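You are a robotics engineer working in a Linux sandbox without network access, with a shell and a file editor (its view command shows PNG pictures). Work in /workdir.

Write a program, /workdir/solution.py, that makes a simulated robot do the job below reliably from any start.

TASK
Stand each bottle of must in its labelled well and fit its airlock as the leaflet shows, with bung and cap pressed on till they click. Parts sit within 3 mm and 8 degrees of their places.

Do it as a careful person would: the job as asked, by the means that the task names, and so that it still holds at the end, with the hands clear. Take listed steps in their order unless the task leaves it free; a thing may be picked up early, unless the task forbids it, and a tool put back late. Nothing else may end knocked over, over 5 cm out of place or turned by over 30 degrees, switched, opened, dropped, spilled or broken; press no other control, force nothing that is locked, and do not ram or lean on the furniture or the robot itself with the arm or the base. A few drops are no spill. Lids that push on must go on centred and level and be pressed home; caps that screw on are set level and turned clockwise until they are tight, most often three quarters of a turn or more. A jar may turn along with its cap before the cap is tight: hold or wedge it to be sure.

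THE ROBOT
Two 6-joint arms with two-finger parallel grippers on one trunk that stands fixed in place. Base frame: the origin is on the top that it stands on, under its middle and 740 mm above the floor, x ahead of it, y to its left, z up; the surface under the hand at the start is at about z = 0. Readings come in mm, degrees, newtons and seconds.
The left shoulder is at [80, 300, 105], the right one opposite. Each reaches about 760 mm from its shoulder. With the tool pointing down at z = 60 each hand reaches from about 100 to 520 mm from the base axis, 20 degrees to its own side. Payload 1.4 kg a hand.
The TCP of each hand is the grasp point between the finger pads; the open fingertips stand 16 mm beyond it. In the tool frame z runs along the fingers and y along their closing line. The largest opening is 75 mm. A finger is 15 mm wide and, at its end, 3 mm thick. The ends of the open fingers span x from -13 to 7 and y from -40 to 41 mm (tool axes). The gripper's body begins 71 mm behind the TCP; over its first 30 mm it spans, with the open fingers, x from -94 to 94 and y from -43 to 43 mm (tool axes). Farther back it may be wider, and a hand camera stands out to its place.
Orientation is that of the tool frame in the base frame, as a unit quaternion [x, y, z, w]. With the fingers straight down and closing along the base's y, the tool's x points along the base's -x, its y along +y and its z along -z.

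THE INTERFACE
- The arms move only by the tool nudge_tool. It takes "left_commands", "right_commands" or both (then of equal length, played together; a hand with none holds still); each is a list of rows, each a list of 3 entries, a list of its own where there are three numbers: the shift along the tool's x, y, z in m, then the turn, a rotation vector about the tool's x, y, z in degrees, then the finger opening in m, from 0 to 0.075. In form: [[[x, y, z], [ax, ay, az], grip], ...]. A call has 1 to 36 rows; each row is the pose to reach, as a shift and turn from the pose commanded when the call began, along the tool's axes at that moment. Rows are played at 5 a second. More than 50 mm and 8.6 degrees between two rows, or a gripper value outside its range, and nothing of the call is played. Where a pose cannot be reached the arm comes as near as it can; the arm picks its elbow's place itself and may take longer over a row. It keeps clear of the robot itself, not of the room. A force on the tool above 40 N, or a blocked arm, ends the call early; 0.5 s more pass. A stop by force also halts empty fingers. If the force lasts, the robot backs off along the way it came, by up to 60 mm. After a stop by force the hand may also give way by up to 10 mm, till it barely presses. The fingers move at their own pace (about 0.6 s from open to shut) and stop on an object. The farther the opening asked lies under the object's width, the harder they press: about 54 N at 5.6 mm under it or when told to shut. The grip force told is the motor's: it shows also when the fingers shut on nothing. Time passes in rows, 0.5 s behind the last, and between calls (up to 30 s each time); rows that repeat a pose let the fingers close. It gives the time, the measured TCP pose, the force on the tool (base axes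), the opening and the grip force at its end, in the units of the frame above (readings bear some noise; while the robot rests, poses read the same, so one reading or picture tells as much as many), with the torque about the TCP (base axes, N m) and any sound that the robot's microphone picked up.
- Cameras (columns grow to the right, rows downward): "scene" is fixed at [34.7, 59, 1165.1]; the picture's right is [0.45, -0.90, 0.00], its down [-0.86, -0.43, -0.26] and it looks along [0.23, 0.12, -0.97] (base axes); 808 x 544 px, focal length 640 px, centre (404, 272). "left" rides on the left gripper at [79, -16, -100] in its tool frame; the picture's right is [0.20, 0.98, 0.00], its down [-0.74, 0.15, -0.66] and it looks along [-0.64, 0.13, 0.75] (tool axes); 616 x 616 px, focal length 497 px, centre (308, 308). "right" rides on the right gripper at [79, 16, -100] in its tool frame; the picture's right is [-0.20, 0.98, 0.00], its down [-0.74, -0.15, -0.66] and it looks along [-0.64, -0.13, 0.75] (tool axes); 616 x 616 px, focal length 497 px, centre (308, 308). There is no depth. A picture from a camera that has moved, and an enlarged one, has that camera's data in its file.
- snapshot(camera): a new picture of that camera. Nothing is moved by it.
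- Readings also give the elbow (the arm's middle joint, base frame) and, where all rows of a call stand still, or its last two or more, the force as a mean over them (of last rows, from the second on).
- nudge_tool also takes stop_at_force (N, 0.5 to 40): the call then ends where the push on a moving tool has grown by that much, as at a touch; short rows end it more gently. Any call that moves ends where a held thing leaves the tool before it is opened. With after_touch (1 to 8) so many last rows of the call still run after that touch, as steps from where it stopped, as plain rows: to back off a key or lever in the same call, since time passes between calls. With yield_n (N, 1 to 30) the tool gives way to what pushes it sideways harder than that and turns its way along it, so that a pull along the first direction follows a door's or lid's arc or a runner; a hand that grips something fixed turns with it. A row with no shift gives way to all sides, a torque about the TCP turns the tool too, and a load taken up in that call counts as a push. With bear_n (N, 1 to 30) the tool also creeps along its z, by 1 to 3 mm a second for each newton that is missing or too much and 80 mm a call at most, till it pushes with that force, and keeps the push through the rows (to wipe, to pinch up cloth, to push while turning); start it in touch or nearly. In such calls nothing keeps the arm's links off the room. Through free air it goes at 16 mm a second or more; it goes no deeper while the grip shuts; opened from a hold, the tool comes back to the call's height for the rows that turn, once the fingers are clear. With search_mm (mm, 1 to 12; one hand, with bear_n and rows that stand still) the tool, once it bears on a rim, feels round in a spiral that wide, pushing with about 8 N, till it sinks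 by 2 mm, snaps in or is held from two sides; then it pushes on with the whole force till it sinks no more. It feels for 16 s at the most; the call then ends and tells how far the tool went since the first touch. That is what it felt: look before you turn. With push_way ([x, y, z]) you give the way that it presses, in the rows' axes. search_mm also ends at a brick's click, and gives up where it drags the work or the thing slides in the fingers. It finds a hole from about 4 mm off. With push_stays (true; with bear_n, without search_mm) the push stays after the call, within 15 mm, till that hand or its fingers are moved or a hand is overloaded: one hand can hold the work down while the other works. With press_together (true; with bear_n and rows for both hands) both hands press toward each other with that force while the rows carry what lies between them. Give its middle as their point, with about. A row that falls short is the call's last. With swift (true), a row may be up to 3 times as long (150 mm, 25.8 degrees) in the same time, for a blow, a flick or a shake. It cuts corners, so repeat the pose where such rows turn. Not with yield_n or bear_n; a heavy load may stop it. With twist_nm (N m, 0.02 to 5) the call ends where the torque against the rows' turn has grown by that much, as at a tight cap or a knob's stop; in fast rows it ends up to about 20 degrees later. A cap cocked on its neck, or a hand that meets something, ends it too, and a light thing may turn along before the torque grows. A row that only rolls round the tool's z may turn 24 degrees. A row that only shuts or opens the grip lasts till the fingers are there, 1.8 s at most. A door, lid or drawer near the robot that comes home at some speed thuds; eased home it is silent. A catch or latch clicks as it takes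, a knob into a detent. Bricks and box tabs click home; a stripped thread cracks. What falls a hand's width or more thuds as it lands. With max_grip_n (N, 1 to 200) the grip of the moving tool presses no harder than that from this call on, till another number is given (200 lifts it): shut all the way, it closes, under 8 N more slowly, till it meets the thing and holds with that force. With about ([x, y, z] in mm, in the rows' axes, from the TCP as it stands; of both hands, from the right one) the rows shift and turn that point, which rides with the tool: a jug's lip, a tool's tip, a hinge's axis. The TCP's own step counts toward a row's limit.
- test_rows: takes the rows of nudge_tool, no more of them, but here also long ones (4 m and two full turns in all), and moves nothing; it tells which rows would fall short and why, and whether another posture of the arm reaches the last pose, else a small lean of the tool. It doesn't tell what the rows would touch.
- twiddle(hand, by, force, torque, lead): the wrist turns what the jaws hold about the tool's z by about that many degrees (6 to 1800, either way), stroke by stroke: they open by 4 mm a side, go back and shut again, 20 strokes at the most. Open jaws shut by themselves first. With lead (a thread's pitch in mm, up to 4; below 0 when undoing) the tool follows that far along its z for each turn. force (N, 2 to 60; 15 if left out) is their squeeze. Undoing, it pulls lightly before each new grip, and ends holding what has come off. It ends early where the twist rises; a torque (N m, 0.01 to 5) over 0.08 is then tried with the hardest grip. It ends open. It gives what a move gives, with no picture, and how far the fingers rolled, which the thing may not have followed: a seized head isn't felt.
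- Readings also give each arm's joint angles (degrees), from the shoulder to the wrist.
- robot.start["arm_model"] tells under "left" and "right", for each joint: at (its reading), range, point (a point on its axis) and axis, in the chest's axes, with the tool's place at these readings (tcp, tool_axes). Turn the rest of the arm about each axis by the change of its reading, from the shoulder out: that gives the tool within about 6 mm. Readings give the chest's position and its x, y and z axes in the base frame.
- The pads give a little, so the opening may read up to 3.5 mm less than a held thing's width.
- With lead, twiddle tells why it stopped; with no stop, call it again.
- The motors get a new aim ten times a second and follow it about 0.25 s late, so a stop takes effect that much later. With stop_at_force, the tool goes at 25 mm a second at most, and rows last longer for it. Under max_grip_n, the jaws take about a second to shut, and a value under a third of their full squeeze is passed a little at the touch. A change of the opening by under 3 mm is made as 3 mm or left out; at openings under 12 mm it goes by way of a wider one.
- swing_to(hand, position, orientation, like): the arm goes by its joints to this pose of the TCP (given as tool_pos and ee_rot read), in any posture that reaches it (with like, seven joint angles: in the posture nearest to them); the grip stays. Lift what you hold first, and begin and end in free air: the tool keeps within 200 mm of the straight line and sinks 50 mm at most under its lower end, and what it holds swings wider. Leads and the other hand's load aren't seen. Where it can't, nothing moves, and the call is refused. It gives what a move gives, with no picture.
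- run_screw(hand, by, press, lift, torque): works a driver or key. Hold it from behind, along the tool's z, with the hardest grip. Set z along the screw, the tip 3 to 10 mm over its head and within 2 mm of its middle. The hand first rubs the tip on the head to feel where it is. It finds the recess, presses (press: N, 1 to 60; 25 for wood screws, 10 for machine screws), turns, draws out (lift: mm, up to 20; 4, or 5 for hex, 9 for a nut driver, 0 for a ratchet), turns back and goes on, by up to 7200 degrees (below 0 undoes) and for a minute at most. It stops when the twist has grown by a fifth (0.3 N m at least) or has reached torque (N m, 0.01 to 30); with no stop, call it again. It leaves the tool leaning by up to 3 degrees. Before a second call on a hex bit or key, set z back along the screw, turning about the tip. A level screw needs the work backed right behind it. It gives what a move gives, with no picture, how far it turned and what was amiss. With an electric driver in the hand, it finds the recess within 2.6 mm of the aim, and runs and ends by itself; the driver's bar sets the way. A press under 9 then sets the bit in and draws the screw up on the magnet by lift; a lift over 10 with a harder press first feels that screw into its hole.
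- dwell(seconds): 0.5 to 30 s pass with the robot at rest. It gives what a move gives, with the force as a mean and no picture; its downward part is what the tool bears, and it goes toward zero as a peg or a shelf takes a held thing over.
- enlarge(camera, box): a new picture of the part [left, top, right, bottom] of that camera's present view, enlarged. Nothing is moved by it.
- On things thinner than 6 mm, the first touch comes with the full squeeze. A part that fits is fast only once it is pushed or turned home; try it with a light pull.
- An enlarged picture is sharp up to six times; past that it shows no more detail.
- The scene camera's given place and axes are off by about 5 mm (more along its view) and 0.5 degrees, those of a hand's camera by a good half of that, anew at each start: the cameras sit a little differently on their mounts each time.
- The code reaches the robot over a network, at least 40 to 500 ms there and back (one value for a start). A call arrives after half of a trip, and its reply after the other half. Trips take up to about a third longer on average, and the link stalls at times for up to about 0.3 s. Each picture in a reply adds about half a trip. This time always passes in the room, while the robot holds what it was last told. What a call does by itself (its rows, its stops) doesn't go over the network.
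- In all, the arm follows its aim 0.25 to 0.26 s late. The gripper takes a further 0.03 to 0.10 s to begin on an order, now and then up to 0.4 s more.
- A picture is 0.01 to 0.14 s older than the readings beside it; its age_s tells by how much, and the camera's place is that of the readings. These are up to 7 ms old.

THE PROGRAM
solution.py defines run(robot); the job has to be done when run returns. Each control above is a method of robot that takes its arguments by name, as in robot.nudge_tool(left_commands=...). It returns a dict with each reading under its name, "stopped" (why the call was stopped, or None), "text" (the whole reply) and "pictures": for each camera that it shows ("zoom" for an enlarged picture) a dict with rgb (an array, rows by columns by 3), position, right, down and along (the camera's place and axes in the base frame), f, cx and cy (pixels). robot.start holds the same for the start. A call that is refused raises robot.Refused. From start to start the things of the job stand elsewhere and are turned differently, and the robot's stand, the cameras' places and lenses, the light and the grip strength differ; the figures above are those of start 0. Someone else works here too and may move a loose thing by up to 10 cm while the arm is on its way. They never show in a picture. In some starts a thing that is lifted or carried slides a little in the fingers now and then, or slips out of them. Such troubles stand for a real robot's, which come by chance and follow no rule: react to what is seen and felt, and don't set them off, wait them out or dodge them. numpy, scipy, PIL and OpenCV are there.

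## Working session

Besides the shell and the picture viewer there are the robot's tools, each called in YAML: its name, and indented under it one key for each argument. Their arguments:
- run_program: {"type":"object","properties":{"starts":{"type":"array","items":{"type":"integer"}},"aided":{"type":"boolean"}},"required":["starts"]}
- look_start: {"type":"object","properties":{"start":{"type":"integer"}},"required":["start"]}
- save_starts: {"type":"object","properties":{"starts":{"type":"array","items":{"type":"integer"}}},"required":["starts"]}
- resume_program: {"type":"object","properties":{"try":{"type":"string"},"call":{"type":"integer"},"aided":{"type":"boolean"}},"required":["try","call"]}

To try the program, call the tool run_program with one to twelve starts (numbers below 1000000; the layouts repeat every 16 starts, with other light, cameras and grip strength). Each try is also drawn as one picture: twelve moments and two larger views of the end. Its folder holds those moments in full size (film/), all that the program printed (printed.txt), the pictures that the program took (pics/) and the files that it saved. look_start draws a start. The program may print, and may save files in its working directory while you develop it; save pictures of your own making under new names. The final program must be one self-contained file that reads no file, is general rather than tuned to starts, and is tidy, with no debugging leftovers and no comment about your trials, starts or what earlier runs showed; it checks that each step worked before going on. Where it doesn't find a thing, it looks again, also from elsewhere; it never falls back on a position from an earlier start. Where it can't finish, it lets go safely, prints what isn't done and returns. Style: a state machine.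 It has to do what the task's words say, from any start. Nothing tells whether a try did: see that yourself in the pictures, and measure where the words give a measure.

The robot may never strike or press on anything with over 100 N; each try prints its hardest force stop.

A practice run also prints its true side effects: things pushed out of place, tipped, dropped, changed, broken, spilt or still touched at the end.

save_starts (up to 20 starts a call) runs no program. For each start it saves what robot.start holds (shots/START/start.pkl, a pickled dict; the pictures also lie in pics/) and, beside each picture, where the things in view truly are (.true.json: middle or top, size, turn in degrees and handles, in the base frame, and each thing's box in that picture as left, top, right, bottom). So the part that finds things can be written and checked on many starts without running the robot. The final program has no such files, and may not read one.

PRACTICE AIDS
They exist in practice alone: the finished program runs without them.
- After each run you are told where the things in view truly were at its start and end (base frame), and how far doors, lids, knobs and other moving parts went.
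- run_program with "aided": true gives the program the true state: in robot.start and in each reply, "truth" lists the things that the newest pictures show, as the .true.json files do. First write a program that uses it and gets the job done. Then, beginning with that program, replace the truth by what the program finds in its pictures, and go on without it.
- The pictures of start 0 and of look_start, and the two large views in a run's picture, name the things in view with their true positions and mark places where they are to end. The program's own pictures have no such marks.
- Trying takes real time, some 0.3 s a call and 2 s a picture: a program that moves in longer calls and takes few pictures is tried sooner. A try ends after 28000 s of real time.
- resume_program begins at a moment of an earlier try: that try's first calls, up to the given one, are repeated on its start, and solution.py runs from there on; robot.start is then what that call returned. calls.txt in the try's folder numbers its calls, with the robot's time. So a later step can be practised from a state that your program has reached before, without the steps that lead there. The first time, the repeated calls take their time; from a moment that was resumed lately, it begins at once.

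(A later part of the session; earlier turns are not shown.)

```bash
cd /workdir && sed -n 55,85p src/50_vision.py; cat src/60_cameras.py src/70_plan.py
```

```text
        self.eye = self.camera.corrected(self, self.camera.error)
        return self

    @contextmanager
    def masking(self):
        """What is hidden within this block shows again after it."""
        hidden = self.hidden.copy()
        try:
            yield
        finally:
            self.hidden = hidden

    def covers(self, points):
        """Which of the points are in the picture, and near enough to tell small things apart."""
        return self.inside(self.project(points)) & (norm(points - self.eye.pos) < (640 if self.close else np.inf))

    def blur(self, point):
        """How well (mm) this view tells where on the table a thing at this point stands."""
        return np.hypot(2.5, 2.0 / self.scale(point)) / max(unit(self.eye.pos - point)[2], 0.2)

    def lookup(self, image, pixels):
        spots = np.clip(pixels + 0.5, 0, self.size - 1).astype(int)
        return image[spots[..., 1], spots[..., 0]]

    def shows(self, pixels):
        return self.inside(pixels) & (self.lookup(self.hidden, pixels) == 0)

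    def hide(self, hulls, margin=1.0):
        """Masks the convex hulls of these clouds of points, widened by margin (mm)."""
        for cloud in hulls:
            cloud = cloud[self.eye.local(cloud)[:, 2] > 15]
class Fingers:
    """The edges of both open fingers as the hand's camera sees them, in tool axes."""

    OUTER = np.array([[8.2, 1.7, 14.0], [8.8, 6.6, -15.2], [10.2, 21.2, -52.0]])
    INNER = np.array([[6.3, 0.0, 15.0], [-4.0, 0.0, 15.0], [-16.3, -0.2, 0.5], [-44.0, 1.5, -32.0]])
    radius, pivot = 50.0, 0.0

    def __init__(self, opening):
        self.opening = opening

    def both(self, points):
        return [(points + [0, self.opening / 2, 0]) * [1, sign, 1] for sign in (1, -1)]

    def outline(self, eye, step):
        """Tangents run so that the picture's normals point from the fingers into the open."""
        points, tangents = [], []
        for line, sense in ((self.OUTER[:2], 1), (self.INNER, -1)):
            for corners, sign in zip(self.both(line), (sense, -sense)):
                for a, b in zip(corners, corners[1:]):
                    points.append(a + np.linspace(0.08, 0.85, 10)[:, None] * (b - a))
                    tangents.append(np.tile(sign * unit(b - a), (10, 1)))
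        return np.vstack(points), np.vstack(tangents)

    def hulls(self):
        tip = np.vstack([self.OUTER[:2], self.INNER[:3], [[-29, 0, -15], [-29, 6.6, -15], [8.8, 0, -15]]])
        root = np.vstack([tip[[1, 5, 6, 7]], lattice((-70, 11), (0, 27), (-62, -72))])
        return self.both(tip) + self.both(root) + [lattice((-90, 8), (-75, 75), (-58, -90))]


class HandCamera:
    """A hand's camera. Its views are placed by the arm's readings, so what it measures relative to
    the tool is exact even where those are off. error: the arm's zero."""

    LIKELY_ERROR = np.array([1.2, 1.6, 1.6, 1.8, 1.8, 3.0])

    def __init__(self, arm):
        picture = arm.link.picture(arm.hand)
        self.arm, self.error = arm, arm.zero
        self.told = self.mount = arm.read_pose.inverse() @ camera_pose(picture)
        self.optics = optics(picture)

    def corrected(self, view, error):
        return correction(self.arm.hand, view.joints, error) @ view.told

    def lens(self, tool):
        return Lens(tool @ self.mount, *self.optics)

    def frame(self, points):
        """The square part of the picture that holds these points."""
        lens = self.lens(self.arm.pose)
        pixels = np.clip(lens.project(points), 0, lens.size)
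        side = int(np.clip(np.ptp(pixels, axis=0).max(), lens.size[0] / 6 + 1, lens.size[0]))
        corner = np.clip((pixels.max(0) + pixels.min(0) - side) / 2, 0, lens.size - side).astype(int)
        return [*corner, *(corner + side)] if side < 0.9 * lens.size[0] else None

    def look(self, points=None):
        """A view of these points, or the whole view."""
        picture = self.arm.link.picture(self.arm.hand, None if points is None else self.frame(points))
        view = View(picture, self, camera_pose(picture) @ self.told.inverse() @ self.mount, self.arm.read_joints).place()
        view.tool = view.eye @ self.mount.inverse()
        view.hide([view.tool.apply(cloud) for cloud in Fingers(self.arm.opening).hulls()], 0.7)
        return view

    def calibrate(self):
        """Finds how the camera sits on its mount from the outline of the open fingers."""
        view = View(self.arm.link.picture(self.arm.hand), told=self.told)
        fingers = Fingers(self.arm.opening)
        points, _, normals = traced(view, fingers, Pose(np.zeros(3)), 1.0)
        shifts = lattice(np.arange(-9, 9.1, 1.5), np.arange(-9, 9.1, 1.0), np.arange(-9, 9.1, 1.5))
        pixels = view.project(points + shifts[:, None])
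        light = cv2.GaussianBlur(np.log(view.rgb.mean(2) + 20), (0, 0), 2.0)
        contrast = (view.lookup(light, pixels + 3 * normals) - view.lookup(light, pixels - 3 * normals)).mean(1)
        guess = Pose(shifts[(contrast - 0.001 * norm(shifts) ** 2).argmax()])
        result = fit(view, fingers, guess, [3, 3, 3, 0.1, 0.1, 0.1], (1.5, 1.0, 0.7, 0.5))
        if result.support > 0.6:
            self.mount = result.pose.inverse() @ self.told
        return result.support > 0.6


class SceneCamera:
    """The fixed camera. error: how far (mm, degrees) it sits off its told pose, in its own axes."""

    LIKELY_ERROR = np.array([4.0, 4.0, 8.0, 0.4, 0.4, 0.4])

    def __init__(self, link):
        self.link, self.error = link, np.zeros(6)

    def corrected(self, view, error):
        return view.told @ Pose(error[:3], turn(error[3:]))

    def look(self):
        """A view of the table, pieced together from enlarged pictures that are brought to one exposure."""
        whole = self.link.picture("scene")
        lens = Lens(camera_pose(whole), *optics(whole))
        pixels = np.clip(lens.project(lattice((0, 780), (-800, 900), (0, 200))), 0, lens.size)
        low, high = pixels.min(0), pixels.max(0)
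        zoom = np.clip(1.0 / lens.scale([300, 0, 0]), 1.84, 5.0)
        tile, focal = lens.size / zoom, 1.08 * zoom * lens.focal
        centre = (lens.centre + 0.5 - low) * focal / lens.focal
        size = ((high - low) * focal / lens.focal).astype(int).tolist()

        def laid_out(picture):
            scale = focal / picture["f"]
            shift = centre - 0.5 - scale * np.array(optics(picture)[1])
            return cv2.warpAffine(picture["rgb"].astype(np.float32), np.column_stack([scale * np.eye(2), shift]), size,
                                  borderValue=[np.nan] * 3)

        rgb = np.nan_to_num(laid_out(whole), nan=100.0)
        counts = np.ceil((high - low) / (0.96 * tile)).astype(int)
        for corner in itertools.product(*map(np.linspace, low, np.maximum(high - tile, low), counts)):
            corner = np.clip(corner, 0, lens.size - tile)
            part = laid_out(self.link.picture("scene", [*corner, *(corner + tile)]))
            covered = np.isfinite(part).all(2)
            rgb[covered] = part[covered] * np.median((rgb[covered][::50] + 1) / (part[covered][::50] + 1))
        return View({**whole, "rgb": rgb, "f": focal, "cx": centre[0], "cy": centre[1]}, self).place()


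class Sightings:
    """The things found in some views, as points and upright axes in the axes of their cameras."""

    def __init__(self, views):
        rows = []
        for index, view in enumerate(views):
            for thing in view.found:
                shape, big = thing.shape, thing.shape in (BOTTLE, HOLDER)
                spots = [[x, 0, shape.top] for x in WELLS[::2]] if shape is HOLDER else [[0, 0, shape.pivot]]
                for spot in spots if thing.quality > 0.35 and thing.name in (*PIECES, "holder") else ():
                    point, lying = thing.pose.apply(spot), (view.eye @ thing.pose).axis[2] < 0.7
                    pixel = norm(point) / view.focal
                    rows.append((index, thing.name, point, thing.pose.axis, shape.radius if lying else spot[2],
                                 np.hypot(2.5 if view.close else 1.0, 0.7 * pixel),
                                 norm(point) * (0.5 * pixel / shape.radius if view.close else 0.2), big and view.close))
        (self.view, self.name, self.point, self.axis,
         self.height, self.across, self.along, self.upright) = map(np.array, zip(*rows))

    def placed(self, eyes):
        """The points, the lines of sight to them and the axes, in the base frame."""
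        pos, rot = np.array([eye.pos for eye in eyes])[self.view], np.array([eye.rot for eye in eyes])[self.view]
        rays, axes = ((rot @ vectors[..., None])[..., 0] for vectors in (self.point, self.axis))
        return pos + rays, unit(rays), axes

    def misfit(self, eyes, slack):
        """A function of the eyes that tells how far the things are from standing upright on the table, and at
        one place in all views. Sightings are paired as they lie now, give or take slack (mm)."""
        points, rays, _ = self.placed(eyes)
        spreads = (np.hypot(self.across, slack)[:, None, None] ** 2 * np.eye(3)
                   + self.along[:, None, None] ** 2 * rays[:, :, None] * rays[:, None])
        first, second = np.nonzero((self.name[:, None] == self.name) & (self.view[:, None] < self.view))
        scales = np.linalg.inv(np.linalg.cholesky(spreads[first] + spreads[second]))
        apart = norm((scales @ (points[first] - points[second])[..., None])[..., 0])
        rivals = ((first[:, None] == first) & (self.view[second][:, None] == self.view[second])
                  | (second[:, None] == second) & (self.view[first][:, None] == self.view[first]))
        paired = (apart < 4) & ~(rivals & (apart < apart[:, None])).any(1)
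        first, second, scales = first[paired], second[paired], scales[paired]

        def misses(eyes):
            points, _, axes = self.placed(eyes)
            return np.concatenate([(scales @ (points[first] - points[second])[..., None]).ravel(),
                                   (points[:, 2] - self.height) / np.sqrt(spreads[:, 2, 2]),
                                   np.degrees(axes[self.upright, :2]).ravel() / np.hypot(0.7, slack / 8)])
        return misses


def adjust(cameras, views):
    """Finds the errors of the cameras' poses from the things found in their views."""
    sightings, likely = Sightings(views), np.array([camera.LIKELY_ERROR for camera in cameras])

    def eyes(shares):
        errors = shares.reshape(likely.shape) * likely
        return [view.camera.corrected(view, errors[cameras.index(view.camera)]) for view in views]

    shares = np.zeros(likely.size)
    for slack in (30.0, 15.0, 8.0, 4.0, 0.0, 0.0):
        misses = sightings.misfit(eyes(shares), slack)
        shares = least_squares(lambda shares: np.append(misses(eyes(shares)), shares), shares,
                               loss="cauchy", f_scale=2.0, max_nfev=20).x
    for camera, error in zip(cameras, shares.reshape(likely.shape) * likely):
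        camera.error[:] = error
    for view in views:
        view.place()


# ---------------------------------------------------------------------------------------------
# Finding room for the arms
# ---------------------------------------------------------------------------------------------

REST = np.array([0.0, -30.0, 85.0, -10.0, 84.0, 6.0])
MAST = beads([0, 0, 20, 55], [-60, 0, 700, 40], 14)
TRANSIT_GAP = 28.0
TALLEST, FRONT = 155.0, 550.0


def base_balls(hand):
    return beads([*arm_root(hand)[:2], 25, 42], [*arm_root(hand), 48], 3)


def arm_balls(hand, q, every=1):
    """The balls of an arm and its open hand; every thins the hand's out."""
    return np.column_stack(body_balls(hand, q, hand_balls(hand, WIDE_OPEN)[::every]))


def balls_of(shape, pose):
    """A row of balls that covers a turned shape."""
    if shape is BOTTLE:
        balls = np.vstack([beads([0, 0, 22, 36], [0, 0, 80, 34], 3), [[0, 0, 128, 20]]])
    else:
        end = min(shape.top / 2, 0.8 * shape.radius)
        balls = beads([0, 0, end, 1.1 * shape.radius], [0, 0, shape.top - end, 1.1 * shape.radius], 3)
    return np.hstack([pose.apply(balls[:, :3]), balls[:, 3:]])


class Room:
    """The obstacles for one arm: things, the table, the walls, the mast and the other arm."""

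    def __init__(self, arm, things, other_balls, sides, wary):
        """wary: things may stand where the map has none, so the hand stays high and short of the leaflet."""
        self.arm, self.hand, self.sides, self.wary = arm, arm.hand, sides, wary
        self.balls = np.vstack([MAST, base_balls(OTHER[arm.hand]), other_balls + [0, 0, 0, 4]])
        self.blocks = [thing for thing in things if isinstance(thing.shape, Block)]
        posts = [[0.0, 0.0, 50.0, 40.0]]
        for thing in things:
            if thing.shape is RACK:
                posts += [[*thing.pose.apply([x, 0, 0])[:2], 13, 30] for x in (-70, 0, 70)]
            elif thing in self.blocks:
                continue
            elif thing.lying:
                posts += [[x, y, r, z + r] for x, y, z, r in balls_of(thing.shape, thing.pose)]
            elif thing.shape is BOTTLE:
                posts += [[*thing.middle[:2], r, thing.pose.pos[2] + top] for r, top in ((30, 102), (17, 142))]
            else:
                posts.append([*thing.middle[:2], thing.shape.radius, thing.pose.pos[2] + thing.shape.top])
        self.posts = np.array(posts, float)

    def distances(self, centres):
        """From each point to the nearest obstacle other than the table."""
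        x, y, z = (centres[..., k, None].astype(np.float32) for k in range(3))
        px, py, radius, top = self.posts.T.astype(np.float32)
        out, up = np.hypot(x - px, y - py) - radius, z - top
        nearest = np.where(np.minimum(out, up) > 0, np.hypot(out, up), np.maximum(out, up)).min(-1)
        bx, by, bz, radius = self.balls.T.astype(np.float32)
        nearest = np.minimum(nearest, (np.sqrt((x - bx) ** 2 + (y - by) ** 2 + (z - bz) ** 2) - radius).min(-1))
        for thing in self.blocks:
            local = thing.pose.local(centres)
            over = abs(local) - thing.shape.size * [0.5, 0.5, 1.0]
            distance = norm(np.maximum(over, 0)) + np.minimum(over.max(-1), 0)
            if thing.shape is EASEL:
                foot, top = easel_face([0], (0, 1))
                distance = np.maximum(distance, (local - foot) @ np.cross([1, 0, 0], unit(top - foot)))
            nearest = np.minimum(nearest, distance)
        return np.minimum(nearest, np.minimum(self.sides[1] - centres[..., 1], centres[..., 1] - self.sides[0]))

    def gap(self, q, tool_balls, low=False):
        """The least gap round an arm for joint angles (..., 6); low lets fingers and load near the table."""
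        centres, radii = body_balls(self.hand, q, tool_balls)
        count, upper = len(tool_balls), slice(len(tool_balls), len(tool_balls) + 5)
        floor = centres[..., 2] - radii + 4
        if low:
            floor[..., :FINGER_BALLS] += 22 * (tool_balls[:FINGER_BALLS, 2] > -25)
        if self.wary:
            floor[..., :count] = np.minimum(floor - TALLEST, FRONT - centres[..., 0] - radii)[..., :count]
        gaps = np.minimum(self.distances(centres) - radii, floor).min(-1)
        base = base_balls(self.hand)
        own = np.concatenate([np.broadcast_to(base[:, :3], centres.shape[:-2] + (3, 3)), centres[..., upper, :]], -2)
        apart = norm(centres[..., :count, None, :] - own[..., None, :, :]) - radii[:count, None]
        return np.minimum(gaps, (apart - np.concatenate([base[:, 3], radii[upper]])).min((-1, -2)))

    def open_to(self, eyes, points):
        """Whether the points (..., 3) are in plain sight of the eyes (..., 3)."""
        return np.all([self.distances(points + share * (eyes - points)) > 0 for share in np.linspace(0.06, 0.9, 9)], 0)


def between(start, goal, step=3.0):
    return np.linspace(start, goal, int(abs(goal - start).max() / step) + 2)


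def route(room, start, goal, tool_balls, upright=None):
    """Joint corners from start to goal through free air (a lazily checked road map), or None.
    upright: a direction in tool axes that has to keep pointing up."""
    hand, random = room.hand, np.random.default_rng(0)
    ends = [forward(hand, q) for q in (start, goal)]
    end_gaps = [room.gap(q, tool_balls) for q in (start, goal)]

    def free(q):
        pos, rot = links(hand, q)[3]
        wanted = np.min([np.minimum(gap - 3 + 0.2 * norm(pos - end.pos), TRANSIT_GAP)
                         for end, gap in zip(ends, end_gaps)], 0)
        fine = (room.gap(q, tool_balls) > wanted) & (wrist_offset(hand, q) > 40)
        return fine if upright is None else fine & ((rot @ upright)[:, 2] > np.cos(np.radians(14)))

    count = 500
    bearing, far = random.uniform(-110, 110, count), random.uniform(170, 520, count)
    spots = arm_root(hand) + (level(bearing) * far).T + UP * random.uniform(60, 330, (count, 1))
    if upright is None:
        turns = tool_rot(bearing + random.normal(0, 15, count), random.uniform(25, 90, count))
    else:
        turns = tool_rot(bearing + random.normal(0, 20, count), np.degrees(np.arctan2(-upright[0], -upright[2])))
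    nodes = [inverse(hand, spots, turns)]
    for end in ends:
        inward = unit((arm_root(hand) - end.pos) * [1, 1, 0])
        moves = lattice((-40, 0, 40, 90), [0], (30, 60, 100, 150, 200))
        nodes.insert(0, inverse(hand, end.pos + moves[:, :1] * inward + moves * UP, np.tile(end.rot, (len(moves), 1, 1))))
    nodes = np.vstack(nodes)
    nodes = nodes[room.arm.usable(nodes)]
    nodes = np.vstack([start, goal, nodes[free(nodes)][:160]])
    lengths = norm((nodes[:, None] - nodes) * [1.5, 1.2, 1, 0.6, 0.5, 0.3]) + 8
    checked = set()
    for _ in range(600):
        total, previous = dijkstra(lengths, indices=1, return_predecessors=True)
        if np.isinf(total[0]):
            return None
        path = [0]
        while path[-1] != 1:
            path.append(previous[path[-1]])
        for a, b in zip(path, path[1:]):
            if (a, b) not in checked and not free(between(nodes[a], nodes[b])).all():
                lengths[a, b] = lengths[b, a] = 0.0
                break
            checked.add((a, b))
        else:
            return nodes[path]
    return None


def timed(corners, speed):
    """Rows along the corners that ease in and out at each; speed is in degrees a row."""
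    rows = []
    for start, goal in zip(corners, corners[1:]):
        count = int(1.3 * (abs(goal - start) * [1.2, 1.2, 1.2, 0.8, 0.7, 0.7]).max() / speed) + 2
        share = np.arange(1, count + 1) / count
        rows += list(start + (share - 0.6 * np.sin(2 * np.pi * share) / (2 * np.pi))[:, None] * (goal - start))
    return np.array(rows)


def viewpoints(room, camera, points, rises, facing=None, weights=None):
    """Joint angles from which a hand's camera sees most of the points, best first, each with its rating.
    rises: the range of the camera's elevation; facing: the normal of the face on which the points lie;
    weights: what each point counts, where they lie too far apart for one view."""
    random, count = np.random.default_rng(1), 12000
    bearing = random.uniform(-180, 180, count) if facing is None else heading(facing) + random.uniform(-75, 75, count)
    rot = tool_rot(bearing + 180, 90 - random.uniform(*rises, count)) @ about(2, random.uniform(-180, 180, count))
    away, far = -rot[:, :, 2], random.uniform(260, 450, count)
    rot = rot @ about(1, random.uniform(12, 28, count))
    shares = np.full(len(points), 1 / len(points)) if weights is None else weights / weights.sum()
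    eyes = far[:, None] * away + (points.mean(0) if weights is None else random.choice(points, count, p=shares))
    tcp = eyes - rot @ camera.mount.pos
    q = inverse(room.hand, tcp, rot)
    fine = np.flatnonzero(room.arm.usable(q, 6.0) & (tcp[:, 2] > room.wary * (TALLEST + 45)))[:500]
    fine = fine[room.gap(q[fine], hand_balls(room.hand, WIDE_OPEN)) > 35]
    q, eyes, rot = q[fine], eyes[fine], rot[fine]
    lens = camera.lens(Pose(np.zeros(3)))
    pixels = lens.project((points - eyes[:, None]) @ rot + camera.mount.pos)
    seen = lens.inside(pixels, 30) & (pixels[..., 1] < lens.project(FINGERTIP)[1] - 20) & (norm(points - eyes[:, None]) < 560)
    seen[seen] = room.open_to(np.broadcast_to(eyes[:, None], seen.shape + (3,))[seen],
                              np.broadcast_to(points, seen.shape + (3,))[seen])
    squareness = 1.0 if facing is None else np.clip(away[fine] @ facing / 0.55, 0, 1)
    ratings = seen @ shares * squareness * (1 - far[fine] / 3000 - (abs(q[:, 5]) + abs(q[:, 4] - 90)) / 1500)
    return [(ratings[k], q[k]) for k in np.argsort(-ratings)]
```

```bash
cd /workdir && cat src/75_grasp.py src/77_world.py src/78_choose.py
```

```text
# ---------------------------------------------------------------------------------------------
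# The pieces, and the ways in which a hand can meet them
# ---------------------------------------------------------------------------------------------

@dataclass(frozen=True, eq=False)
class Piece:
    """How a piece is held and how it sits on what is below it."""
    shape: object
    pad: tuple              # the point of the pads (tool x, z) that holds it
    height: float           # the place on its axis that lies there
    width: float
    squeeze: float          # N
    seat: float             # its foot's height over the bottle's foot
    entry: float            # how far over its seat it first meets the piece below
    clear: float            # how far over its seat it passes everything below
    shown: object           # what shows of it when it is seated
    below: object           # what shows of the piece below
    weight: float = 0.1     # N
    clicks: bool = False
    play: bool = False      # it sits with play, so the hand has to centre it

    @property
    def opening(self):
        return self.width + 18.0

    def grip(self, tilt):
        """Its pose in tool axes when its axis and the fingers make this angle."""
        rot = tool_rot(0.0, tilt).T
        return Pose(np.array([self.pad[0], 0.0, self.pad[1]]) - self.height * rot[:, 2], rot)


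STEPS = ("bottle", "bung", "cup", "bell", "cap")
PIECES = {
    **dict.fromkeys(FLAVOURS, Piece(BOTTLE, (-3, 3), 137, 33, 60, 0, 28, 28, Portion(BOTTLE, 40), HOLDER,
                                    weight=4.5, play=True)),
    "bung": Piece(BUNG, (0, 12), 25.5, 32, 25, 126, 16, 16, Portion(BUNG), BOTTLE, clicks=True),
    "cup": Piece(CUP, (-2, 6), 43, 34, 25, 134, 20, 20, Portion(CUP, 20), BUNG),
    "bell": Piece(BELL, (0, 12), 29.5, 19, 20, 168.3, 30, 30, Portion(BELL, 20), Portion(CUP, 20), play=True),
    "cap": Piece(CAP, (-1, 9), 16.5, 41, 25, 182, 8, 20, Portion(CAP), Portion(CUP, 20, 10), clicks=True),
}
TILTS = np.arange(-56, 141, 7)
SPINS = np.arange(-180.0, 180.0, 7.5)
STAND_OFF, RETREAT, LEEWAY = 80.0, 38.0, 20.0

# The tool's ways from a stance: (up, back along the fingers, gap needed there).
PICK_MOVES = ((0, 0, 2), (0, 30, 4), (45, 0, 4), (0, STAND_OFF, 12))


def fit_moves(piece):
    return (0, 0, 3), (0, RETREAT, 4), (piece.clear + 5, 0, 4), (piece.clear + LEEWAY, 0, 10)


def backed(tool, distance):
    return tool.shifted(-distance * tool.axis)


@dataclass
class Stance:
    """The tool's pose when a hand holds a piece at some place, and how awkward that is."""
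    hand: str
    tilt: float
    tool: Pose
    cost: float


def stances(room, piece, part, moves, tilts=TILTS, spins=SPINS):
    """The best stance for each tilt at which the hand can meet a piece, by (hand, tilt)."""
    hand, moves = room.hand, np.array(moves, float)
    grips = [piece.grip(tilt).inverse() for tilt in tilts]
    spun = part.rot @ about(2, spins)
    pos = np.vstack([part.pos + spun @ grip.pos for grip in grips])
    rot = np.vstack([spun @ grip.rot for grip in grips])
    shifts = moves[:, 0, None, None] * UP - moves[:, 1, None, None] * rot[..., 2]
    q = inverse(hand, pos + shifts, np.broadcast_to(rot, shifts.shape + (3,)))
    fine = room.arm.usable(q, 1.5).all(0) & (abs(rot[:, 2, 1]) < 0.15) & (rot[:, 2, 2] < 0.2)
    if not fine.any():
        return {}
    q, pos, rot, tilt = q[:, fine], pos[fine], rot[fine], np.repeat(tilts, len(spins))[fine]
    spare = (room.gap(q, hand_balls(hand, piece.opening), low=True) - moves[:, 2:]).min(0)
    eyes = (pos + shifts[[0, -1]][:, fine]) + rot @ hand_balls(hand, 0)[-1, :3]
    heights = np.linspace(max(piece.height - 45, 4), piece.shape.top, 3)
    hidden = 1 - room.open_to(eyes[..., None, :], part.along(heights[:, None])).mean((0, 2))
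    cost = ((np.maximum(16 - spare, 0) / 5) ** 2 + (np.maximum(16 - room.arm.slack(q).min(0), 0) / 6) ** 2 + 8 * hidden
            + (np.maximum(90 - wrist_offset(hand, q).min(0), 0) / 25) ** 2 + ((q[0, :, 4] - 90) / 35) ** 2
            + (q[0, :, 5] / 70) ** 2 + (rot[:, 2, 1] / 0.1) ** 2)
    found = {}
    for k in np.argsort(-cost):
        if spare[k] > 0:
            found[hand, tilt[k]] = Stance(hand, tilt[k], Pose(pos[k], rot[k]), cost[k])
    return found


# ---------------------------------------------------------------------------------------------
# The map of the table
# ---------------------------------------------------------------------------------------------

TABLE = lattice(range(30, 720, 3), range(-780, 880, 3), [0])


def spaced(points, step):
    return points[(np.round(points[:, :2]) % step == 0).all(1)]


CELLS = spaced(TABLE, 30) + 20 * UP


def within_reach(hand):
    """For each cell, how well this hand could work there, from 0 to 1."""
    reach = norm(CELLS - arm_root(hand))
    return (CELLS[:, 0] > 50) * (reach > 140) * np.clip((720 - reach) / 200, 0, 1)


def near(places, distance):
    """Which cells lie within this distance of any of the places."""
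    return (norm((CELLS[:, None] - np.reshape(places, (-1, 3)))[..., :2]) < distance).any(1)


def cells_shown(view):
    return view.covers(CELLS) & view.shows(view.project(CELLS[:, None] + arc(20, 0, count=6))).all(1)


def parking_places(arm, eye):
    """Joint angles that hold an arm high over its own side, and the cells that each hides from eye."""
    q = np.array(list(itertools.product(range(-50, 51, 25), range(-60, 1, 15), range(35, 136, 25),
                                        range(-70, 51, 30), REST[4:5], REST[5:])), float)
    centres, radii = body_balls(arm.hand, q, hand_balls(arm.hand, WIDE_OPEN)[::3])
    x, y, z = centres[..., 0], centres[..., 1] * SIDE[arm.hand], centres[..., 2]
    fine = ((x - radii > -300) & (x + radii < 480) & (y - radii > 90) & (y + radii < 415)).all(1)
    fine &= ((z - radii)[:, :16] > 290).all(1) & arm.usable(q, 6.0) & (q[:, 1:4].sum(1) > 15)
    offsets = centres[fine] - eye
    along = offsets @ unit(CELLS - eye).T
    return q[fine], (norm(offsets)[..., None] ** 2 - along ** 2 < (radii[:, None] + 15) ** 2).any(1)


def hulls_of(things):
    return [cloud for thing in things for cloud in thing.hulls()]


def grounded(view, thing):
    """A thing found in a view, set square on the table where its line of sight meets it."""
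    pose = view.eye @ thing.pose
    pivot = pose.along(thing.shape.pivot)
    if pose.axis[2] < 0.7:
        rest = Pose(np.zeros(3), about(2, heading(pose.axis))) @ LYING[thing.name].rest
    else:
        rest = Pose(np.zeros(3), about(2, heading(pose.rot[:, 0])))
    ray, resting = pivot - view.eye.pos, rest.along(thing.shape.pivot)
    shift = pivot + (resting[2] - pivot[2]) / min(ray[2], -0.2 * norm(ray)) * ray - resting
    return Thing(thing.name, rest.shifted(shift * [1, 1, 0]), thing.quality, view.blur(pivot), not view.close)


def same(thing, other):
    gate = 6 + 1.5 * np.hypot(thing.blur, other.blur)
    return thing.lying == other.lying and norm(thing.middle - other.middle) < gate


def combined(new, old):
    """One thing from two sightings of it; the sharper one tells its place."""
    sharper = new if new.blur <= old.blur else old
    return replace(sharper, quality=max(new.quality, old.quality), overhead=new.overhead or old.overhead)


class World:
    """What stands where: the holder with what is built in its wells, and everything else.
    interest: for each cell, how likely it is to hide something."""

    def __init__(self):
        self.holder = None
        self.others = []
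        self.wells = {}
        self.built = dict.fromkeys(FLAVOURS, 0)
        self.misses = []
        self.interest = np.maximum(*map(within_reach, SIDE))

    def name(self, flavour, step):
        return STEPS[step] if step else flavour

    def seat(self, flavour, step):
        height = WELL_FLOOR + PIECES[self.name(flavour, step)].seat
        return Pose(self.holder.pose.apply([self.wells[flavour], 0, height]))

    def support(self, flavour, step):
        """The thing on which the piece of this step sits."""
        step -= 1 + (STEPS[step] == "cap")
        return self.holder if step < 0 else Thing(self.name(flavour, step), self.seat(flavour, step))

    def standing_on(self, flavour, step):
        """What already stands on that thing."""
        return self.stack(flavour)[3:] if step else self.stacks()

    def stack(self, flavour):
        return [Thing(self.name(flavour, step), self.seat(flavour, step)) for step in range(self.built[flavour])]

    def stacks(self, without=None):
        return [thing for flavour in FLAVOURS if flavour != without for thing in self.stack(flavour)]

    def things(self, without=None):
        """Everything but one loose thing, or but the stack of one flavour."""
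        return [thing for thing in [self.holder, *self.others, *self.stacks(without)] if thing not in (None, without)]

    def loose(self, *names):
        return [thing for thing in self.others if thing.name in names]

    def likeliest(self, name):
        return sorted(self.loose(name), key=self.trust, reverse=True)[:self.expected(name)]

    def expected(self, name):
        """How many things of this name should lie about."""
        return KINDS[name].count - sum(thing.name == name for thing in self.stacks())

    def missing(self):
        """The names of the things that are not all known for sure."""
        names = [name for name in PIECES if sum(self.trust(thing) > 0.3 for thing in self.loose(name)) < self.expected(name)]
        return names if self.holder is not None and self.holder.quality > 0.55 else names + ["holder"]

    def sides(self):
        """The range of y that is known to be free of walls."""
        places = [0.0] + [thing.pose.pos[1] for thing in self.loose(*PIECES) if thing.quality > 0.4]
        return min(-430.0, min(places) - 130), max(430.0, max(places) + 130)

    def trust(self, thing):
        """Things that a hand has looked for in vain count less."""
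        return thing.quality * 0.6 ** sum(name == thing.name and norm(place - thing.middle) < 20
                                          for name, place in self.misses)

    def lose(self, thing):
        """Strikes out a thing that a hand has not found in its place."""
        self.others.remove(thing)
        self.misses.append((thing.name, thing.middle))
        self.interest[near(thing.middle, 130)] = 3.0

    def hide_fixed(self, view):
        """Masks the leaflet, which shows pictures of the pieces, and what has been built."""
        view.hide([easel.pose.apply(easel_face((-210, 210), (0, 1))) for easel in self.loose("leaflet")], 6)
        view.hide(hulls_of(self.stacks()), 8)

    def spot(self, view):
        """Notes with a view the things that it shows, in its camera's axes."""
        places, found = TABLE[view.covers(TABLE + 20 * UP)], []
        with view.masking():
            if not view.close and not self.wells:
                found += detect(view, [KINDS["leaflet"]], lattice(range(540, 800, 12), range(-504, 620, 12), [0]))[:1]
                view.hide([easel.pose.apply(easel_face((-210, 210), (0, 1))) for easel in found], 6)
            self.hide_fixed(view)
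            holders = detect(view, [KINDS["holder"]], spaced(places, 6), 0.25)[:1]
            with view.masking():
                view.hide(hulls_of(holders + [self.holder] * bool(self.wells)))
                found += detect(view, [KINDS["rack"]], spaced(places, 6), 0.2)
            bottles = detect(view, [KINDS[name] for name in FLAVOURS if self.expected(name)], places, 0.15)
            with view.masking():
                view.hide(hulls_of(bottles), 2)
                parts = detect(view, [kind for kind in PART_KINDS if self.expected(kind.name)], places, 0.25)
            for thing in holders + bottles + parts if view.close else ():
                thing.pose = locate(view, thing.shape, thing.pose, 6.0, 3.0).pose
        view.found = [replace(thing, pose=view.eye.inverse() @ thing.pose) for thing in found + holders + bottles + parts]

    def merge(self, view):
        """Keeps the likeliest of the things that a view shows and of those known before."""
        found = [grounded(view, thing) for thing in view.found]
        for thing in found:
            if thing.name == "holder":
                self.merge_holder(thing)
        with view.masking():
            self.hide_fixed(view)
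            for name in ("leaflet", "rack", *PIECES):
                things = [thing for thing in found if thing.name == name]
                for old in self.loose(name):
                    twin = next((thing for thing in things if same(thing, old)), None)
                    if twin is not None:
                        things.remove(twin)
                    elif name in PIECES and (view.close or old.overhead) and self.in_plain_sight(view, old):
                        old.quality *= 0.5
                    self.others[self.others.index(old)] = old if twin is None else combined(twin, old)
                ranked = sorted(self.loose(name) + things, key=self.trust, reverse=True)
                self.others = [thing for thing in self.others if thing.name != name]
                self.others += [thing for rank, thing in enumerate(ranked) if self.trust(thing)
                                > (0.15 if rank < self.expected(name) else 0.45 if name in PIECES else 1.0)]
            view.hide(hulls_of(self.loose(*FLAVOURS)))
            self.interest[cells_shown(view)] *= 0.1 if view.close else np.clip(view.blur(CELLS.mean(0)) / 25, 0.1, 0.7)

    def in_plain_sight(self, view, thing):
        points = np.vstack(thing.hulls())
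        nearer = [other for other in self.things(thing) if other.shape in (BOTTLE, HOLDER)
                  and norm(other.middle - view.eye.pos) < norm(thing.middle - view.eye.pos)]
        with view.masking():
            view.hide(hulls_of(nearer), 2)
            return (view.covers(points) & view.shows(view.project(points))).mean() > 0.95

    def merge_holder(self, new):
        """The holder is taken to be elsewhere only if it shows there well, or better than before."""
        old = self.holder or new
        if new.pose.rot[:, 0] @ old.pose.rot[:, 0] < 0:
            new.pose = new.pose @ Pose(np.zeros(3), about(2, 180.0))
        if same(new, old) and angle_between(new.pose.rot[:, 0], old.pose.rot[:, 0]) < 6:
            self.holder = combined(new, old)
        elif new.quality > min(old.quality, 0.55):
            self.holder = new

    def review(self, view):
        self.spot(view)
        self.merge(view)

    def read_wells(self, view):
        """Learns which must belongs in which well, if enough of the labels show."""
        with view.masking():
            view.hide(hulls_of(self.loose(*PIECES)), 4)
            result = locate(view, HOLDER, self.holder.pose, 14.0, 2.0)
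            wells = read_labels(view, result.pose) if result.support > 0.6 else {}
        if len(wells) >= (2 if view.close and self.holder.quality > 0.55 else 3):
            spare = iter(well for well in WELLS if well not in wells.values())
            self.wells = {flavour: wells[flavour] if flavour in wells else next(spare) for flavour in FLAVOURS}
            self.holder.quality = max(self.holder.quality, 0.7)


# ---------------------------------------------------------------------------------------------
# Choosing the next move
# ---------------------------------------------------------------------------------------------

RELAY_COST = 14.0


@dataclass
class Move:
    """A thing goes from one stance to another: onto the stack of a flavour, or to a spot on the table."""
    thing: Thing
    pick: Stance
    put: Stance
    goal: Pose
    flavour: str
    cost: float


class Planner:
    def __init__(self, world, hands):
        self.world, self.hands = world, hands
        self.tried = []

    def room(self, side, without=None, other=None, wary=False):
        """other: balls that stand for the other arm; by default it is taken as it is."""
        other = self.hands[OTHER[side]].body() if other is None else other
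        return Room(self.hands[side].arm, self.world.things(without), other, self.world.sides(), wary)

    def free_room(self, side, without=None, wary=False):
        """The room for an arm once the other is parked."""
        return self.room(side, without, arm_balls(OTHER[side], self.hands[OTHER[side]].parking, 3), wary)

    def lookouts(self, stance, flavour):
        """Joint angles from which the other hand can watch a bottle go into its well, best first."""
        side, seat = OTHER[stance.hand], self.world.seat(flavour, 0)
        tools = stance.tool, stance.tool.shifted(50 * UP), backed(stance.tool, RETREAT)
        room = self.room(side, other=np.vstack([arm_balls(stance.hand, inverse(stance.hand, tool.pos, tool.rot), 3)
                                                for tool in tools]))
        points = np.vstack([seat.apply(np.vstack([arc(38, 34, count=8), arc(25, 75, count=4), arc(25, 125, count=4)])),
                            self.world.holder.pose.apply(lattice((-140, -48, 48, 140), (-46, 46), [44]))])
        return viewpoints(room, self.hands[side].camera, points, (25, 55))

    def ways(self, piece, pose, without, moves, **options):
        """The stances of both hands at a place; those that have failed there cost more."""
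        found = {}
        for side in SIDE:
            found.update(stances(self.free_room(side, without), piece, pose, moves, **options))
        for failed in self.tried:
            for stance in found.values():
                distance, angle = failed.tool.apart(stance.tool)
                stance.cost += 5.0 * (failed.hand == stance.hand and distance < 25 and angle < 12)
        return found

    def seatings(self, flavour, step):
        piece = PIECES[self.world.name(flavour, step)]
        found = self.ways(piece, self.world.seat(flavour, step), flavour, fit_moves(piece),
                          tilts=TILTS[(TILTS > 10) & (TILTS < 96)])
        for stance in found.values():
            stance.cost += min(((stance.tilt - 32) / 12) ** 2, 25.0 if piece.clicks else 6.0)
        for side in SIDE if step == 0 else ():
            own = sorted((stance for stance in found.values() if stance.hand == side), key=lambda stance: stance.cost)
            rating = max([rating for rating, _ in self.lookouts(own[0], flavour)] if own else [], default=0.0)
            for stance in own:
                stance.cost += 50.0 * max(0.55 - rating, 0.0)
        return found

    def urgent_first(self, flavours, step):
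        """The stacks in the order of how much harder they get once the others have grown."""
        def cost(flavour):
            return min([stance.cost for stance in self.seatings(flavour, step).values()], default=99.0)

        built, losses = self.world.built, {}
        for flavour in flavours:
            now = cost(flavour)
            self.world.built = {**built, **{other: step + 1 for other in flavours if other != flavour}}
            losses[flavour] = cost(flavour) - now + 0.1 * now
            self.world.built = built
        return sorted(flavours, key=losses.get, reverse=True)

    def spots(self, thing):
        """Free places on the table, well apart, those that both arms reach easily first."""
        low, high = self.world.sides()
        places = lattice(range(130, 560, 20), np.arange(low + 130, high - 129, 20), [15])
        space = np.min([self.free_room(side, thing).distances(places) for side in SIDE], 0)
        reaches = np.array([norm(places - arm_root(side)) for side in SIDE])
        cost = (np.maximum(110 - space, 0) + 0.5 * np.maximum(reaches.max(0) - 440, 0)
                + np.maximum(260 - reaches.min(0), 0))
        cost[space < thing.shape.radius + 30] = np.inf
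        chosen = []
        while len(chosen) < 10 and np.isfinite(cost.min()):
            chosen.append(places[cost.argmin()] * [1, 1, 0])
            cost[norm(places - places[cost.argmin()]) < 75] = np.inf
        return chosen

    def relays(self, thing):
        """The poses in which a thing could be set down and taken anew, each with its stances."""
        piece, rests = PIECES[thing.name], [Pose(np.zeros(3))]
        if thing.shape is CUP:
            rests = [Pose(np.zeros(3), about(2, yaw)) @ LYING["cup"].rest for yaw in range(0, 360, 45)]
        poses = [rest.shifted(spot) for spot in self.spots(thing) for rest in rests]
        return [(pose, self.ways(piece, pose, thing, PICK_MOVES, spins=SPINS[::2])) for pose in poses]

    def best_move(self, thing, picks, flavour, seatings, step):
        """The direct move of a thing, or None."""
        goal = self.world.seat(flavour, step)
        moves = [Move(thing, picks[key], seatings[key], goal, flavour, picks[key].cost + seatings[key].cost)
                 for key in picks if key in seatings]
        return min(moves, key=lambda move: move.cost, default=None)

    def relayed_move(self, thing, picks, seatings):
        """The first move of the best way by one or more spots on the table, or None."""
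        relays = [(pose, ways) for pose, ways in self.relays(thing) if ways]
        remaining, moves = {key: stance.cost for key, stance in seatings.items()}, []
        for _ in range(3):
            onward = [min([ways[key].cost + remaining[key] for key in ways if key in remaining], default=np.inf)
                      for _, ways in relays]
            for (pose, ways), rest in zip(relays, onward):
                for key, put in ways.items():
                    cost = put.cost + RELAY_COST + rest
                    remaining[key] = min(remaining.get(key, np.inf), cost)
                    if key in picks and np.isfinite(cost):
                        moves.append(Move(thing, picks[key], put, pose, None, picks[key].cost + cost))
        return min(moves, key=lambda move: move.cost, default=None)

    def laying(self, thing, key):
        """A move to the table for a thing that a hand holds at some (hand, tilt), or None."""
        moves = [Move(thing, ways[key], ways[key], pose, None, ways[key].cost)
                 for pose, ways in self.relays(thing) if key in ways]
        return min(moves, key=lambda move: move.cost, default=None)

    def choose(self, flavours, step):
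        """The next move towards giving these stacks the piece of this step, or None."""
        for flavour in self.urgent_first(flavours, step):
            name, seatings = self.world.name(flavour, step), self.seatings(flavour, step)
            picks = {thing: self.ways(PIECES[name], thing.pose, thing, PICK_MOVES) for thing in self.world.likeliest(name)}
            moves = [self.best_move(thing, picks[thing], flavour, seatings, step) for thing in picks]
            if seatings and not any(move and move.cost < RELAY_COST for move in moves):
                moves += [self.relayed_move(thing, picks[thing], seatings) for thing in picks if picks[thing]]
            if any(moves):
                return min(filter(None, moves), key=lambda move: move.cost + 4 * (1 - self.world.trust(move.thing)))
        return None
```

```bash
cd /workdir && cat src/80_hand.py
```

```text
# ---------------------------------------------------------------------------------------------
# A hand that steers by its camera
# ---------------------------------------------------------------------------------------------

FULL_GRIP, HARDEST_PUSH = 60.0, 42.0


def surroundings(shape, pose, margin):
    """Points that frame a shape with some room round it."""
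    cloud = pose.apply(np.vstack(shape.hulls()))
    return np.vstack([cloud + margin * way for way in np.vstack([np.eye(3), -np.eye(3)])])


def carried_to(tool, held, goal):
    """The tool pose nearest in turn to tool that puts a held thing (in tool axes) on goal's axis and foot."""
    rot = aligning((tool @ held).axis, goal.axis) @ tool.rot
    return Pose(goal.pos - rot @ held.pos, rot)


def squared(pose):
    """The same turned solid, with its y as near the tool's y as can be."""
    x = unit(np.cross([0, 1, 0], pose.axis))
    return Pose(pose.pos, np.column_stack([x, np.cross(pose.axis, x), pose.axis]))


def sure(result, shape, what):
    """The pose of a fit, if enough of its outline lies on edges."""
    if result.support < (0.4 if shape.top == BOTTLE.top else 0.55):
        raise Setback(f"{what} is not to be seen where it should be")
    return result.pose


def sought(view, shape, pose, spread, lean):
    return locate(view, shape, pose, spread, 3.0) if spread > 10 else track(view, shape, pose, spread, lean)


class Site:
    """The thing below a seat, with its pose as the hand that works there finds it."""

    def __init__(self, hand, below, seat, standing):
        """below, seat and standing (the things that hide parts of below) are as on the map."""
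        self.hand, self.name, self.shape = hand, below.name, hand.piece.below
        self.pose, self.seat = below.pose, below.pose.local(seat.pos)
        self.cover = [below.pose.local(cloud) for thing in standing for cloud in thing.hulls()]
        self.eye = None

    def over(self, gap):
        return Pose(self.pose.apply(self.seat + gap * UP), self.pose.rot)

    def frame(self, pose, margin):
        if self.shape is HOLDER:
            return surroundings(HOLDER, pose, margin)
        return pose.apply(np.vstack([arc(22 + margin, self.shape.top + z) for z in (margin, -40)]))

    def find_below(self, view, pose, spread):
        view.hide([pose.apply(cloud) for cloud in self.cover], 3.0)
        return sure(sought(view, self.shape, pose, spread, 1.0), self.shape, f"the {self.name} below")

    def sight(self, name, shape, pose, spread):
        """Finds a piece near pose and the thing below in one picture; returns the piece's pose."""
        view = self.hand.camera.look(np.vstack([surroundings(shape, pose, 8), self.frame(self.pose, spread + 3)]))
        pose = sure(track(view, shape, pose, 3.5, 2.0), shape, f"the {name}")
        view.hide([pose.apply(cloud) for cloud in shape.hulls()], 0.7)
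        self.pose = self.find_below(view, self.pose, spread)
        self.eye = self.pose.local(view.eye.pos) - self.seat
        return pose

    def miss(self, pose, height):
        """How far a point on a piece's axis is from its place, and the line of sight to it."""
        return self.over(height).local(pose.along(height)), unit(self.eye - height * UP)

    def beside(self, pose):
        """How far off the middle a bottle rests; its known height makes up for the camera's poor sense of distance."""
        miss, ray = self.miss(pose, 40.0)
        return (miss - np.clip(miss[2], -3, 3) / ray[2] * ray) * [1, 1, 0]


class WatchedSite(Site):
    """A site that the load hides from its own hand, so that the other hand looks on."""

    def __init__(self, hand, below, seat, standing, watcher):
        super().__init__(hand, below, seat, standing)
        self.watcher, self.seen = watcher, below.pose

    def sight(self, name, shape, pose, spread):
        link = self.seen @ self.pose.inverse()
        seen = link @ pose
        view = self.watcher.camera.look(np.vstack([surroundings(shape, seen, spread), self.frame(self.seen, spread)]))
        balls = arm_balls(self.hand.side, self.hand.arm.joints)
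        view.hide_balls(np.column_stack([link.apply(balls[:, :3]), balls[:, 3]]), 0)
        seen = sure(sought(view, shape, seen, spread, 1.0), shape, f"the {name}")
        view.hide([seen.apply(cloud) for cloud in shape.hulls()], 1.5)
        for margin in (spread, 2.0)[spread < 10:]:
            with view.masking():
                self.seen = self.find_below(view, self.seen, margin)
        self.pose = self.seen.turned(aligning(seen.axis, pose.axis), seen.pos).shifted(pose.pos - seen.pos)
        self.eye = self.seen.local(view.eye.pos) - self.seat
        return pose


class Hand:
    """load: the thing in its fingers, in tool axes."""

    def __init__(self, link, side):
        self.side = side
        self.arm = Arm(link, side)
        self.camera = HandCamera(self.arm)
        self.parking = REST
        self.load = None

    @property
    def piece(self):
        return PIECES[self.load.name]

    def balls(self):
        balls = hand_balls(self.side, max(self.arm.opening, self.arm.grip))
        return balls if self.load is None else np.vstack([balls, balls_of(self.load.shape, self.load.pose)])

    def body(self, every=3):
        """Balls that cover the arm and its load; every thins the hand's out."""
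        balls = [arm_balls(self.side, self.arm.joints, every)]
        if self.load is not None:
            balls.append(balls_of(self.load.shape, self.arm.pose @ self.load.pose))
        return np.vstack(balls)

    def travel(self, room, goal):
        """Goes through free air to joint angles."""
        if np.isnan(goal).any():
            raise Setback(f"the {self.side} arm cannot reach there")
        if abs(goal - self.arm.joints).max() < 1.5:
            return
        full = self.load is not None and self.load.shape is BOTTLE
        corners = route(room, self.arm.joints, goal, self.balls(), self.load.pose.axis if full else None)
        if corners is None:
            raise NoWay(f"no free way for the {self.side} arm")
        self.arm.follow(timed(corners, 4.0 if full else 6.0))

    def reachable(self, tool, centre):
        """The tool's pose, pitched a little about centre if a joint would otherwise pass its limit."""
        options = [tool.turned(turn(angle * tool.rot[:, 1]), centre) for angle in (0, 1.5, -1.5, 3, -3, 5, -5, 7, -7)]
        return next((option for option in options if self.arm.slack(self.arm.solve(option)) > 0.5), tool)

    def steer(self, tool, point, step, free=True):
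        """Goes to a pose, with most care for one point (in tool axes)."""
        goal = tool.apply(point)
        tool = self.reachable(tool, goal)
        if norm(self.arm.pose.apply(point) - goal) > 4.0 or self.arm.pose.apart(tool)[1] > 2.0:
            self.arm.glide(tool, step, free)
        self.arm.trim(point, goal, free)

    def withdraw(self, distance):
        """Draws the fingers back along their length."""
        goal = backed(self.arm.pose, distance)
        self.arm.glide(self.reachable(goal, goal.pos))

    def rise(self, shift):
        goal = self.arm.pose.shifted(shift)
        self.arm.glide(self.reachable(goal, goal.pos))

    # -- Taking a thing

    def find(self, thing):
        """The pose of a thing of the map, as this hand finds it."""
        view = self.camera.look()
        result = locate(view, thing.shape, thing.pose, 14 + thing.blur, 8 if thing.lying else 3)
        pose = sure(result, thing.shape, f"the {thing.name}")
        if thing.shape is BOTTLE and flavour_of(view, pose) != thing.name:
            raise Setback(f"that bottle does not hold the {thing.name} must")
        return pose

    def straddle(self, name, shape, pose, tilt):
        """Brings the open fingers round a piece, of which shape shows; returns its pose."""
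        piece, start = PIECES[name], self.arm.pose
        grip = piece.grip(tilt)
        for distance, tolerance in ((30, 5.0), (0, 1.8)):
            for _ in range(4):
                goal = backed(carried_to(start, grip, pose), distance)
                pad = grip.along(piece.height)
                self.steer(goal, pad, 12.0)
                view = self.camera.look(surroundings(shape, pose, 10))
                pose = sure(track(view, shape, pose), shape, f"the {name}")
                miss = view.tool.local(pose.along(piece.height)) - pad - distance * UP
                if norm(miss) < tolerance:
                    break
        return pose

    def shut(self, name, pose):
        """Shuts the fingers on the piece at pose."""
        piece = PIECES[name]
        self.arm.set_grip(0.0, max_grip_n=piece.squeeze)
        self.arm.hold(4)
        held = self.arm.pose.inverse() @ pose
        self.arm.lever = held.along(piece.height) * [1, 0, 1]
        self.load = Thing(name, squared(held.shifted(self.arm.lever - held.along(piece.height))))
        if not self.holds():
            raise Setback(f"the fingers have not got the {name}")

    def holds(self):
        return self.load is not None and 0.55 * self.piece.width < self.arm.opening < self.piece.width + 5

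    def lift(self):
        pose = self.arm.pose @ self.load.pose
        self.arm.carry(self.piece.weight)
        self.rise(45 * (pose.axis if pose.axis[2] > 0.98 else UP))
        self.see_load()

    def outline(self):
        """The shape of the load; the rubber bung gives in the grip."""
        if not self.holds():
            raise Setback(f"the {self.load.name} has left the fingers")
        share = min((self.arm.opening + 1) / self.piece.width, 1.0)
        return Squeezed(BUNG, share) if self.load.shape is BUNG else self.load.shape

    def see_load(self):
        """Measures how the load lies in the fingers."""
        shape, pose = self.outline(), self.arm.pose @ self.load.pose
        view = self.camera.look(surroundings(shape, pose, 8))
        pose = sure(track(view, shape, pose, 3.5, 2.0), shape, f"the {self.load.name} in the hand")
        self.load.pose = squared(view.tool.inverse() @ pose)

    # -- Putting it in its place

    def measure(self, site, spread=4.0, inserted=False):
        """Where the load's foot is, from its seat."""
        shape = self.outline()
        shape = self.piece.shown if inserted and shape is self.load.shape else shape
        pose = site.sight(self.load.name, shape, self.arm.pose @ self.load.pose, spread)
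        self.load.pose = squared(self.arm.pose.inverse() @ pose)
        return site.over(0).local(pose.pos)

    def lower(self, goal):
        """Takes the load to where it may touch something."""
        self.arm.glide(self.reachable(carried_to(self.arm.pose, self.load.pose, goal), goal.pos), 6.0, free=False)

    def hover(self, site, gap, tolerance, tries=5, inserted=False):
        """Centres the load over its seat; returns how far it is still off."""
        for _ in range(tries):
            self.steer(carried_to(self.arm.pose, self.load.pose, site.over(gap)), self.load.pose.pos, 8.0, not inserted)
            miss = self.measure(site, inserted=inserted) - gap * UP
            if norm(miss[:2]) < tolerance and abs(miss[2]) < tolerance + 1.5:
                break
        return norm(miss[:2])

    def push(self, site, force):
        self.arm.bear(self.seated, force * site.pose.axis)

    def aim_at_seat(self, site):
        seat = site.over(0)
        self.seated = self.arm.solve(self.reachable(carried_to(self.arm.pose, self.load.pose, seat), seat.pos))

    def insert(self, site):
        """Lowers the load into its seat, as far as it goes without force."""
        piece = self.piece
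        self.hover(site, piece.clear + 8, 4.0)
        if self.hover(site, piece.entry + 3, 1.2 if piece.play else 0.8) > 2.5:
            raise Setback(f"the {self.load.name} will not stay over its seat")
        gap = 4.0 * piece.play
        self.aim_at_seat(site)
        self.lower(site.over(gap))
        if not piece.play:
            self.push(site, 8.0 if piece.clicks else 5.0)
        if self.measure(site, 6.0, inserted=True)[2] > gap + (5.0 if piece.play or piece.clicks else 2.5):
            raise Setback(f"the {self.load.name} has not gone in")

    def centre(self, site):
        """Centres a load that sits with play. A bottle is set down; a bell drops the last bit."""
        if self.load.shape is not BOTTLE:
            self.hover(site, 2.5, 0.7, 4, inserted=True)
            return
        aside = np.zeros(3)
        for _ in range(4):
            goal = site.over(0).shifted(site.pose.rot @ aside)
            self.steer(carried_to(self.arm.pose, self.load.pose, goal.shifted(4 * goal.axis)), self.load.pose.pos, 6.0, False)
            self.lower(goal.shifted(-4 * goal.axis))
            self.measure(site, inserted=True)
            beside = site.beside(self.arm.pose @ self.load.pose)
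            if norm(beside) < 1.0:
                break
            aside -= 0.85 * beside
        self.unburden()

    def unburden(self):
        """Lets the table or the seat take the load over."""
        self.arm.carry(0.0)
        self.arm.bear(self.arm.joints)

    def press(self, site, clicks):
        """Pushes ever harder until there is a click beyond the count of clicks, then eases off."""
        self.arm.set_grip(0.0, max_grip_n=FULL_GRIP)
        for force in np.arange(15.0, HARDEST_PUSH + 1, 3.0):
            if self.arm.link.clicks == clicks:
                self.arm.stroke(self.seated, site.pose.axis, force)
        self.push(site, 1.0)

    def set_down(self, goal):
        """Lowers the load on to the table at goal; returns the pose in which it has come to rest."""
        self.see_load()
        self.steer(carried_to(self.arm.pose, self.load.pose, goal.shifted(12 * UP)), self.load.pose.pos, 8.0)
        for depth in range(-2, 20, 4):
            self.lower(goal.shifted(-depth * UP))
            if (self.arm.pose @ self.load.pose).pos[2] - goal.pos[2] > 4.0 - depth:
                break
        self.unburden()
        return self.arm.pose @ self.load.pose

    def let_go(self):
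        opening = self.piece.opening if self.load else max(self.arm.grip, self.arm.opening)
        self.load = None
        self.arm.carry(0.0)
        self.arm.set_grip(opening, max_grip_n=200)
        self.arm.hold(2)

    def inspect(self, name, site):
        """The pose of a piece that should sit on a site, and whether it sits there well."""
        piece = PIECES[name]
        pose = site.sight(name, piece.shown, site.over(0), 5.0)
        miss, ray = site.miss(pose, piece.shown.above)
        slack = 2.5 * (piece.shape is BOTTLE)
        return pose, (norm(np.cross(miss, ray)) < 2.0 + slack and abs(miss @ ray) < 7.0 + slack
                      and angle_between(pose.axis, site.pose.axis) < 6.0)
```

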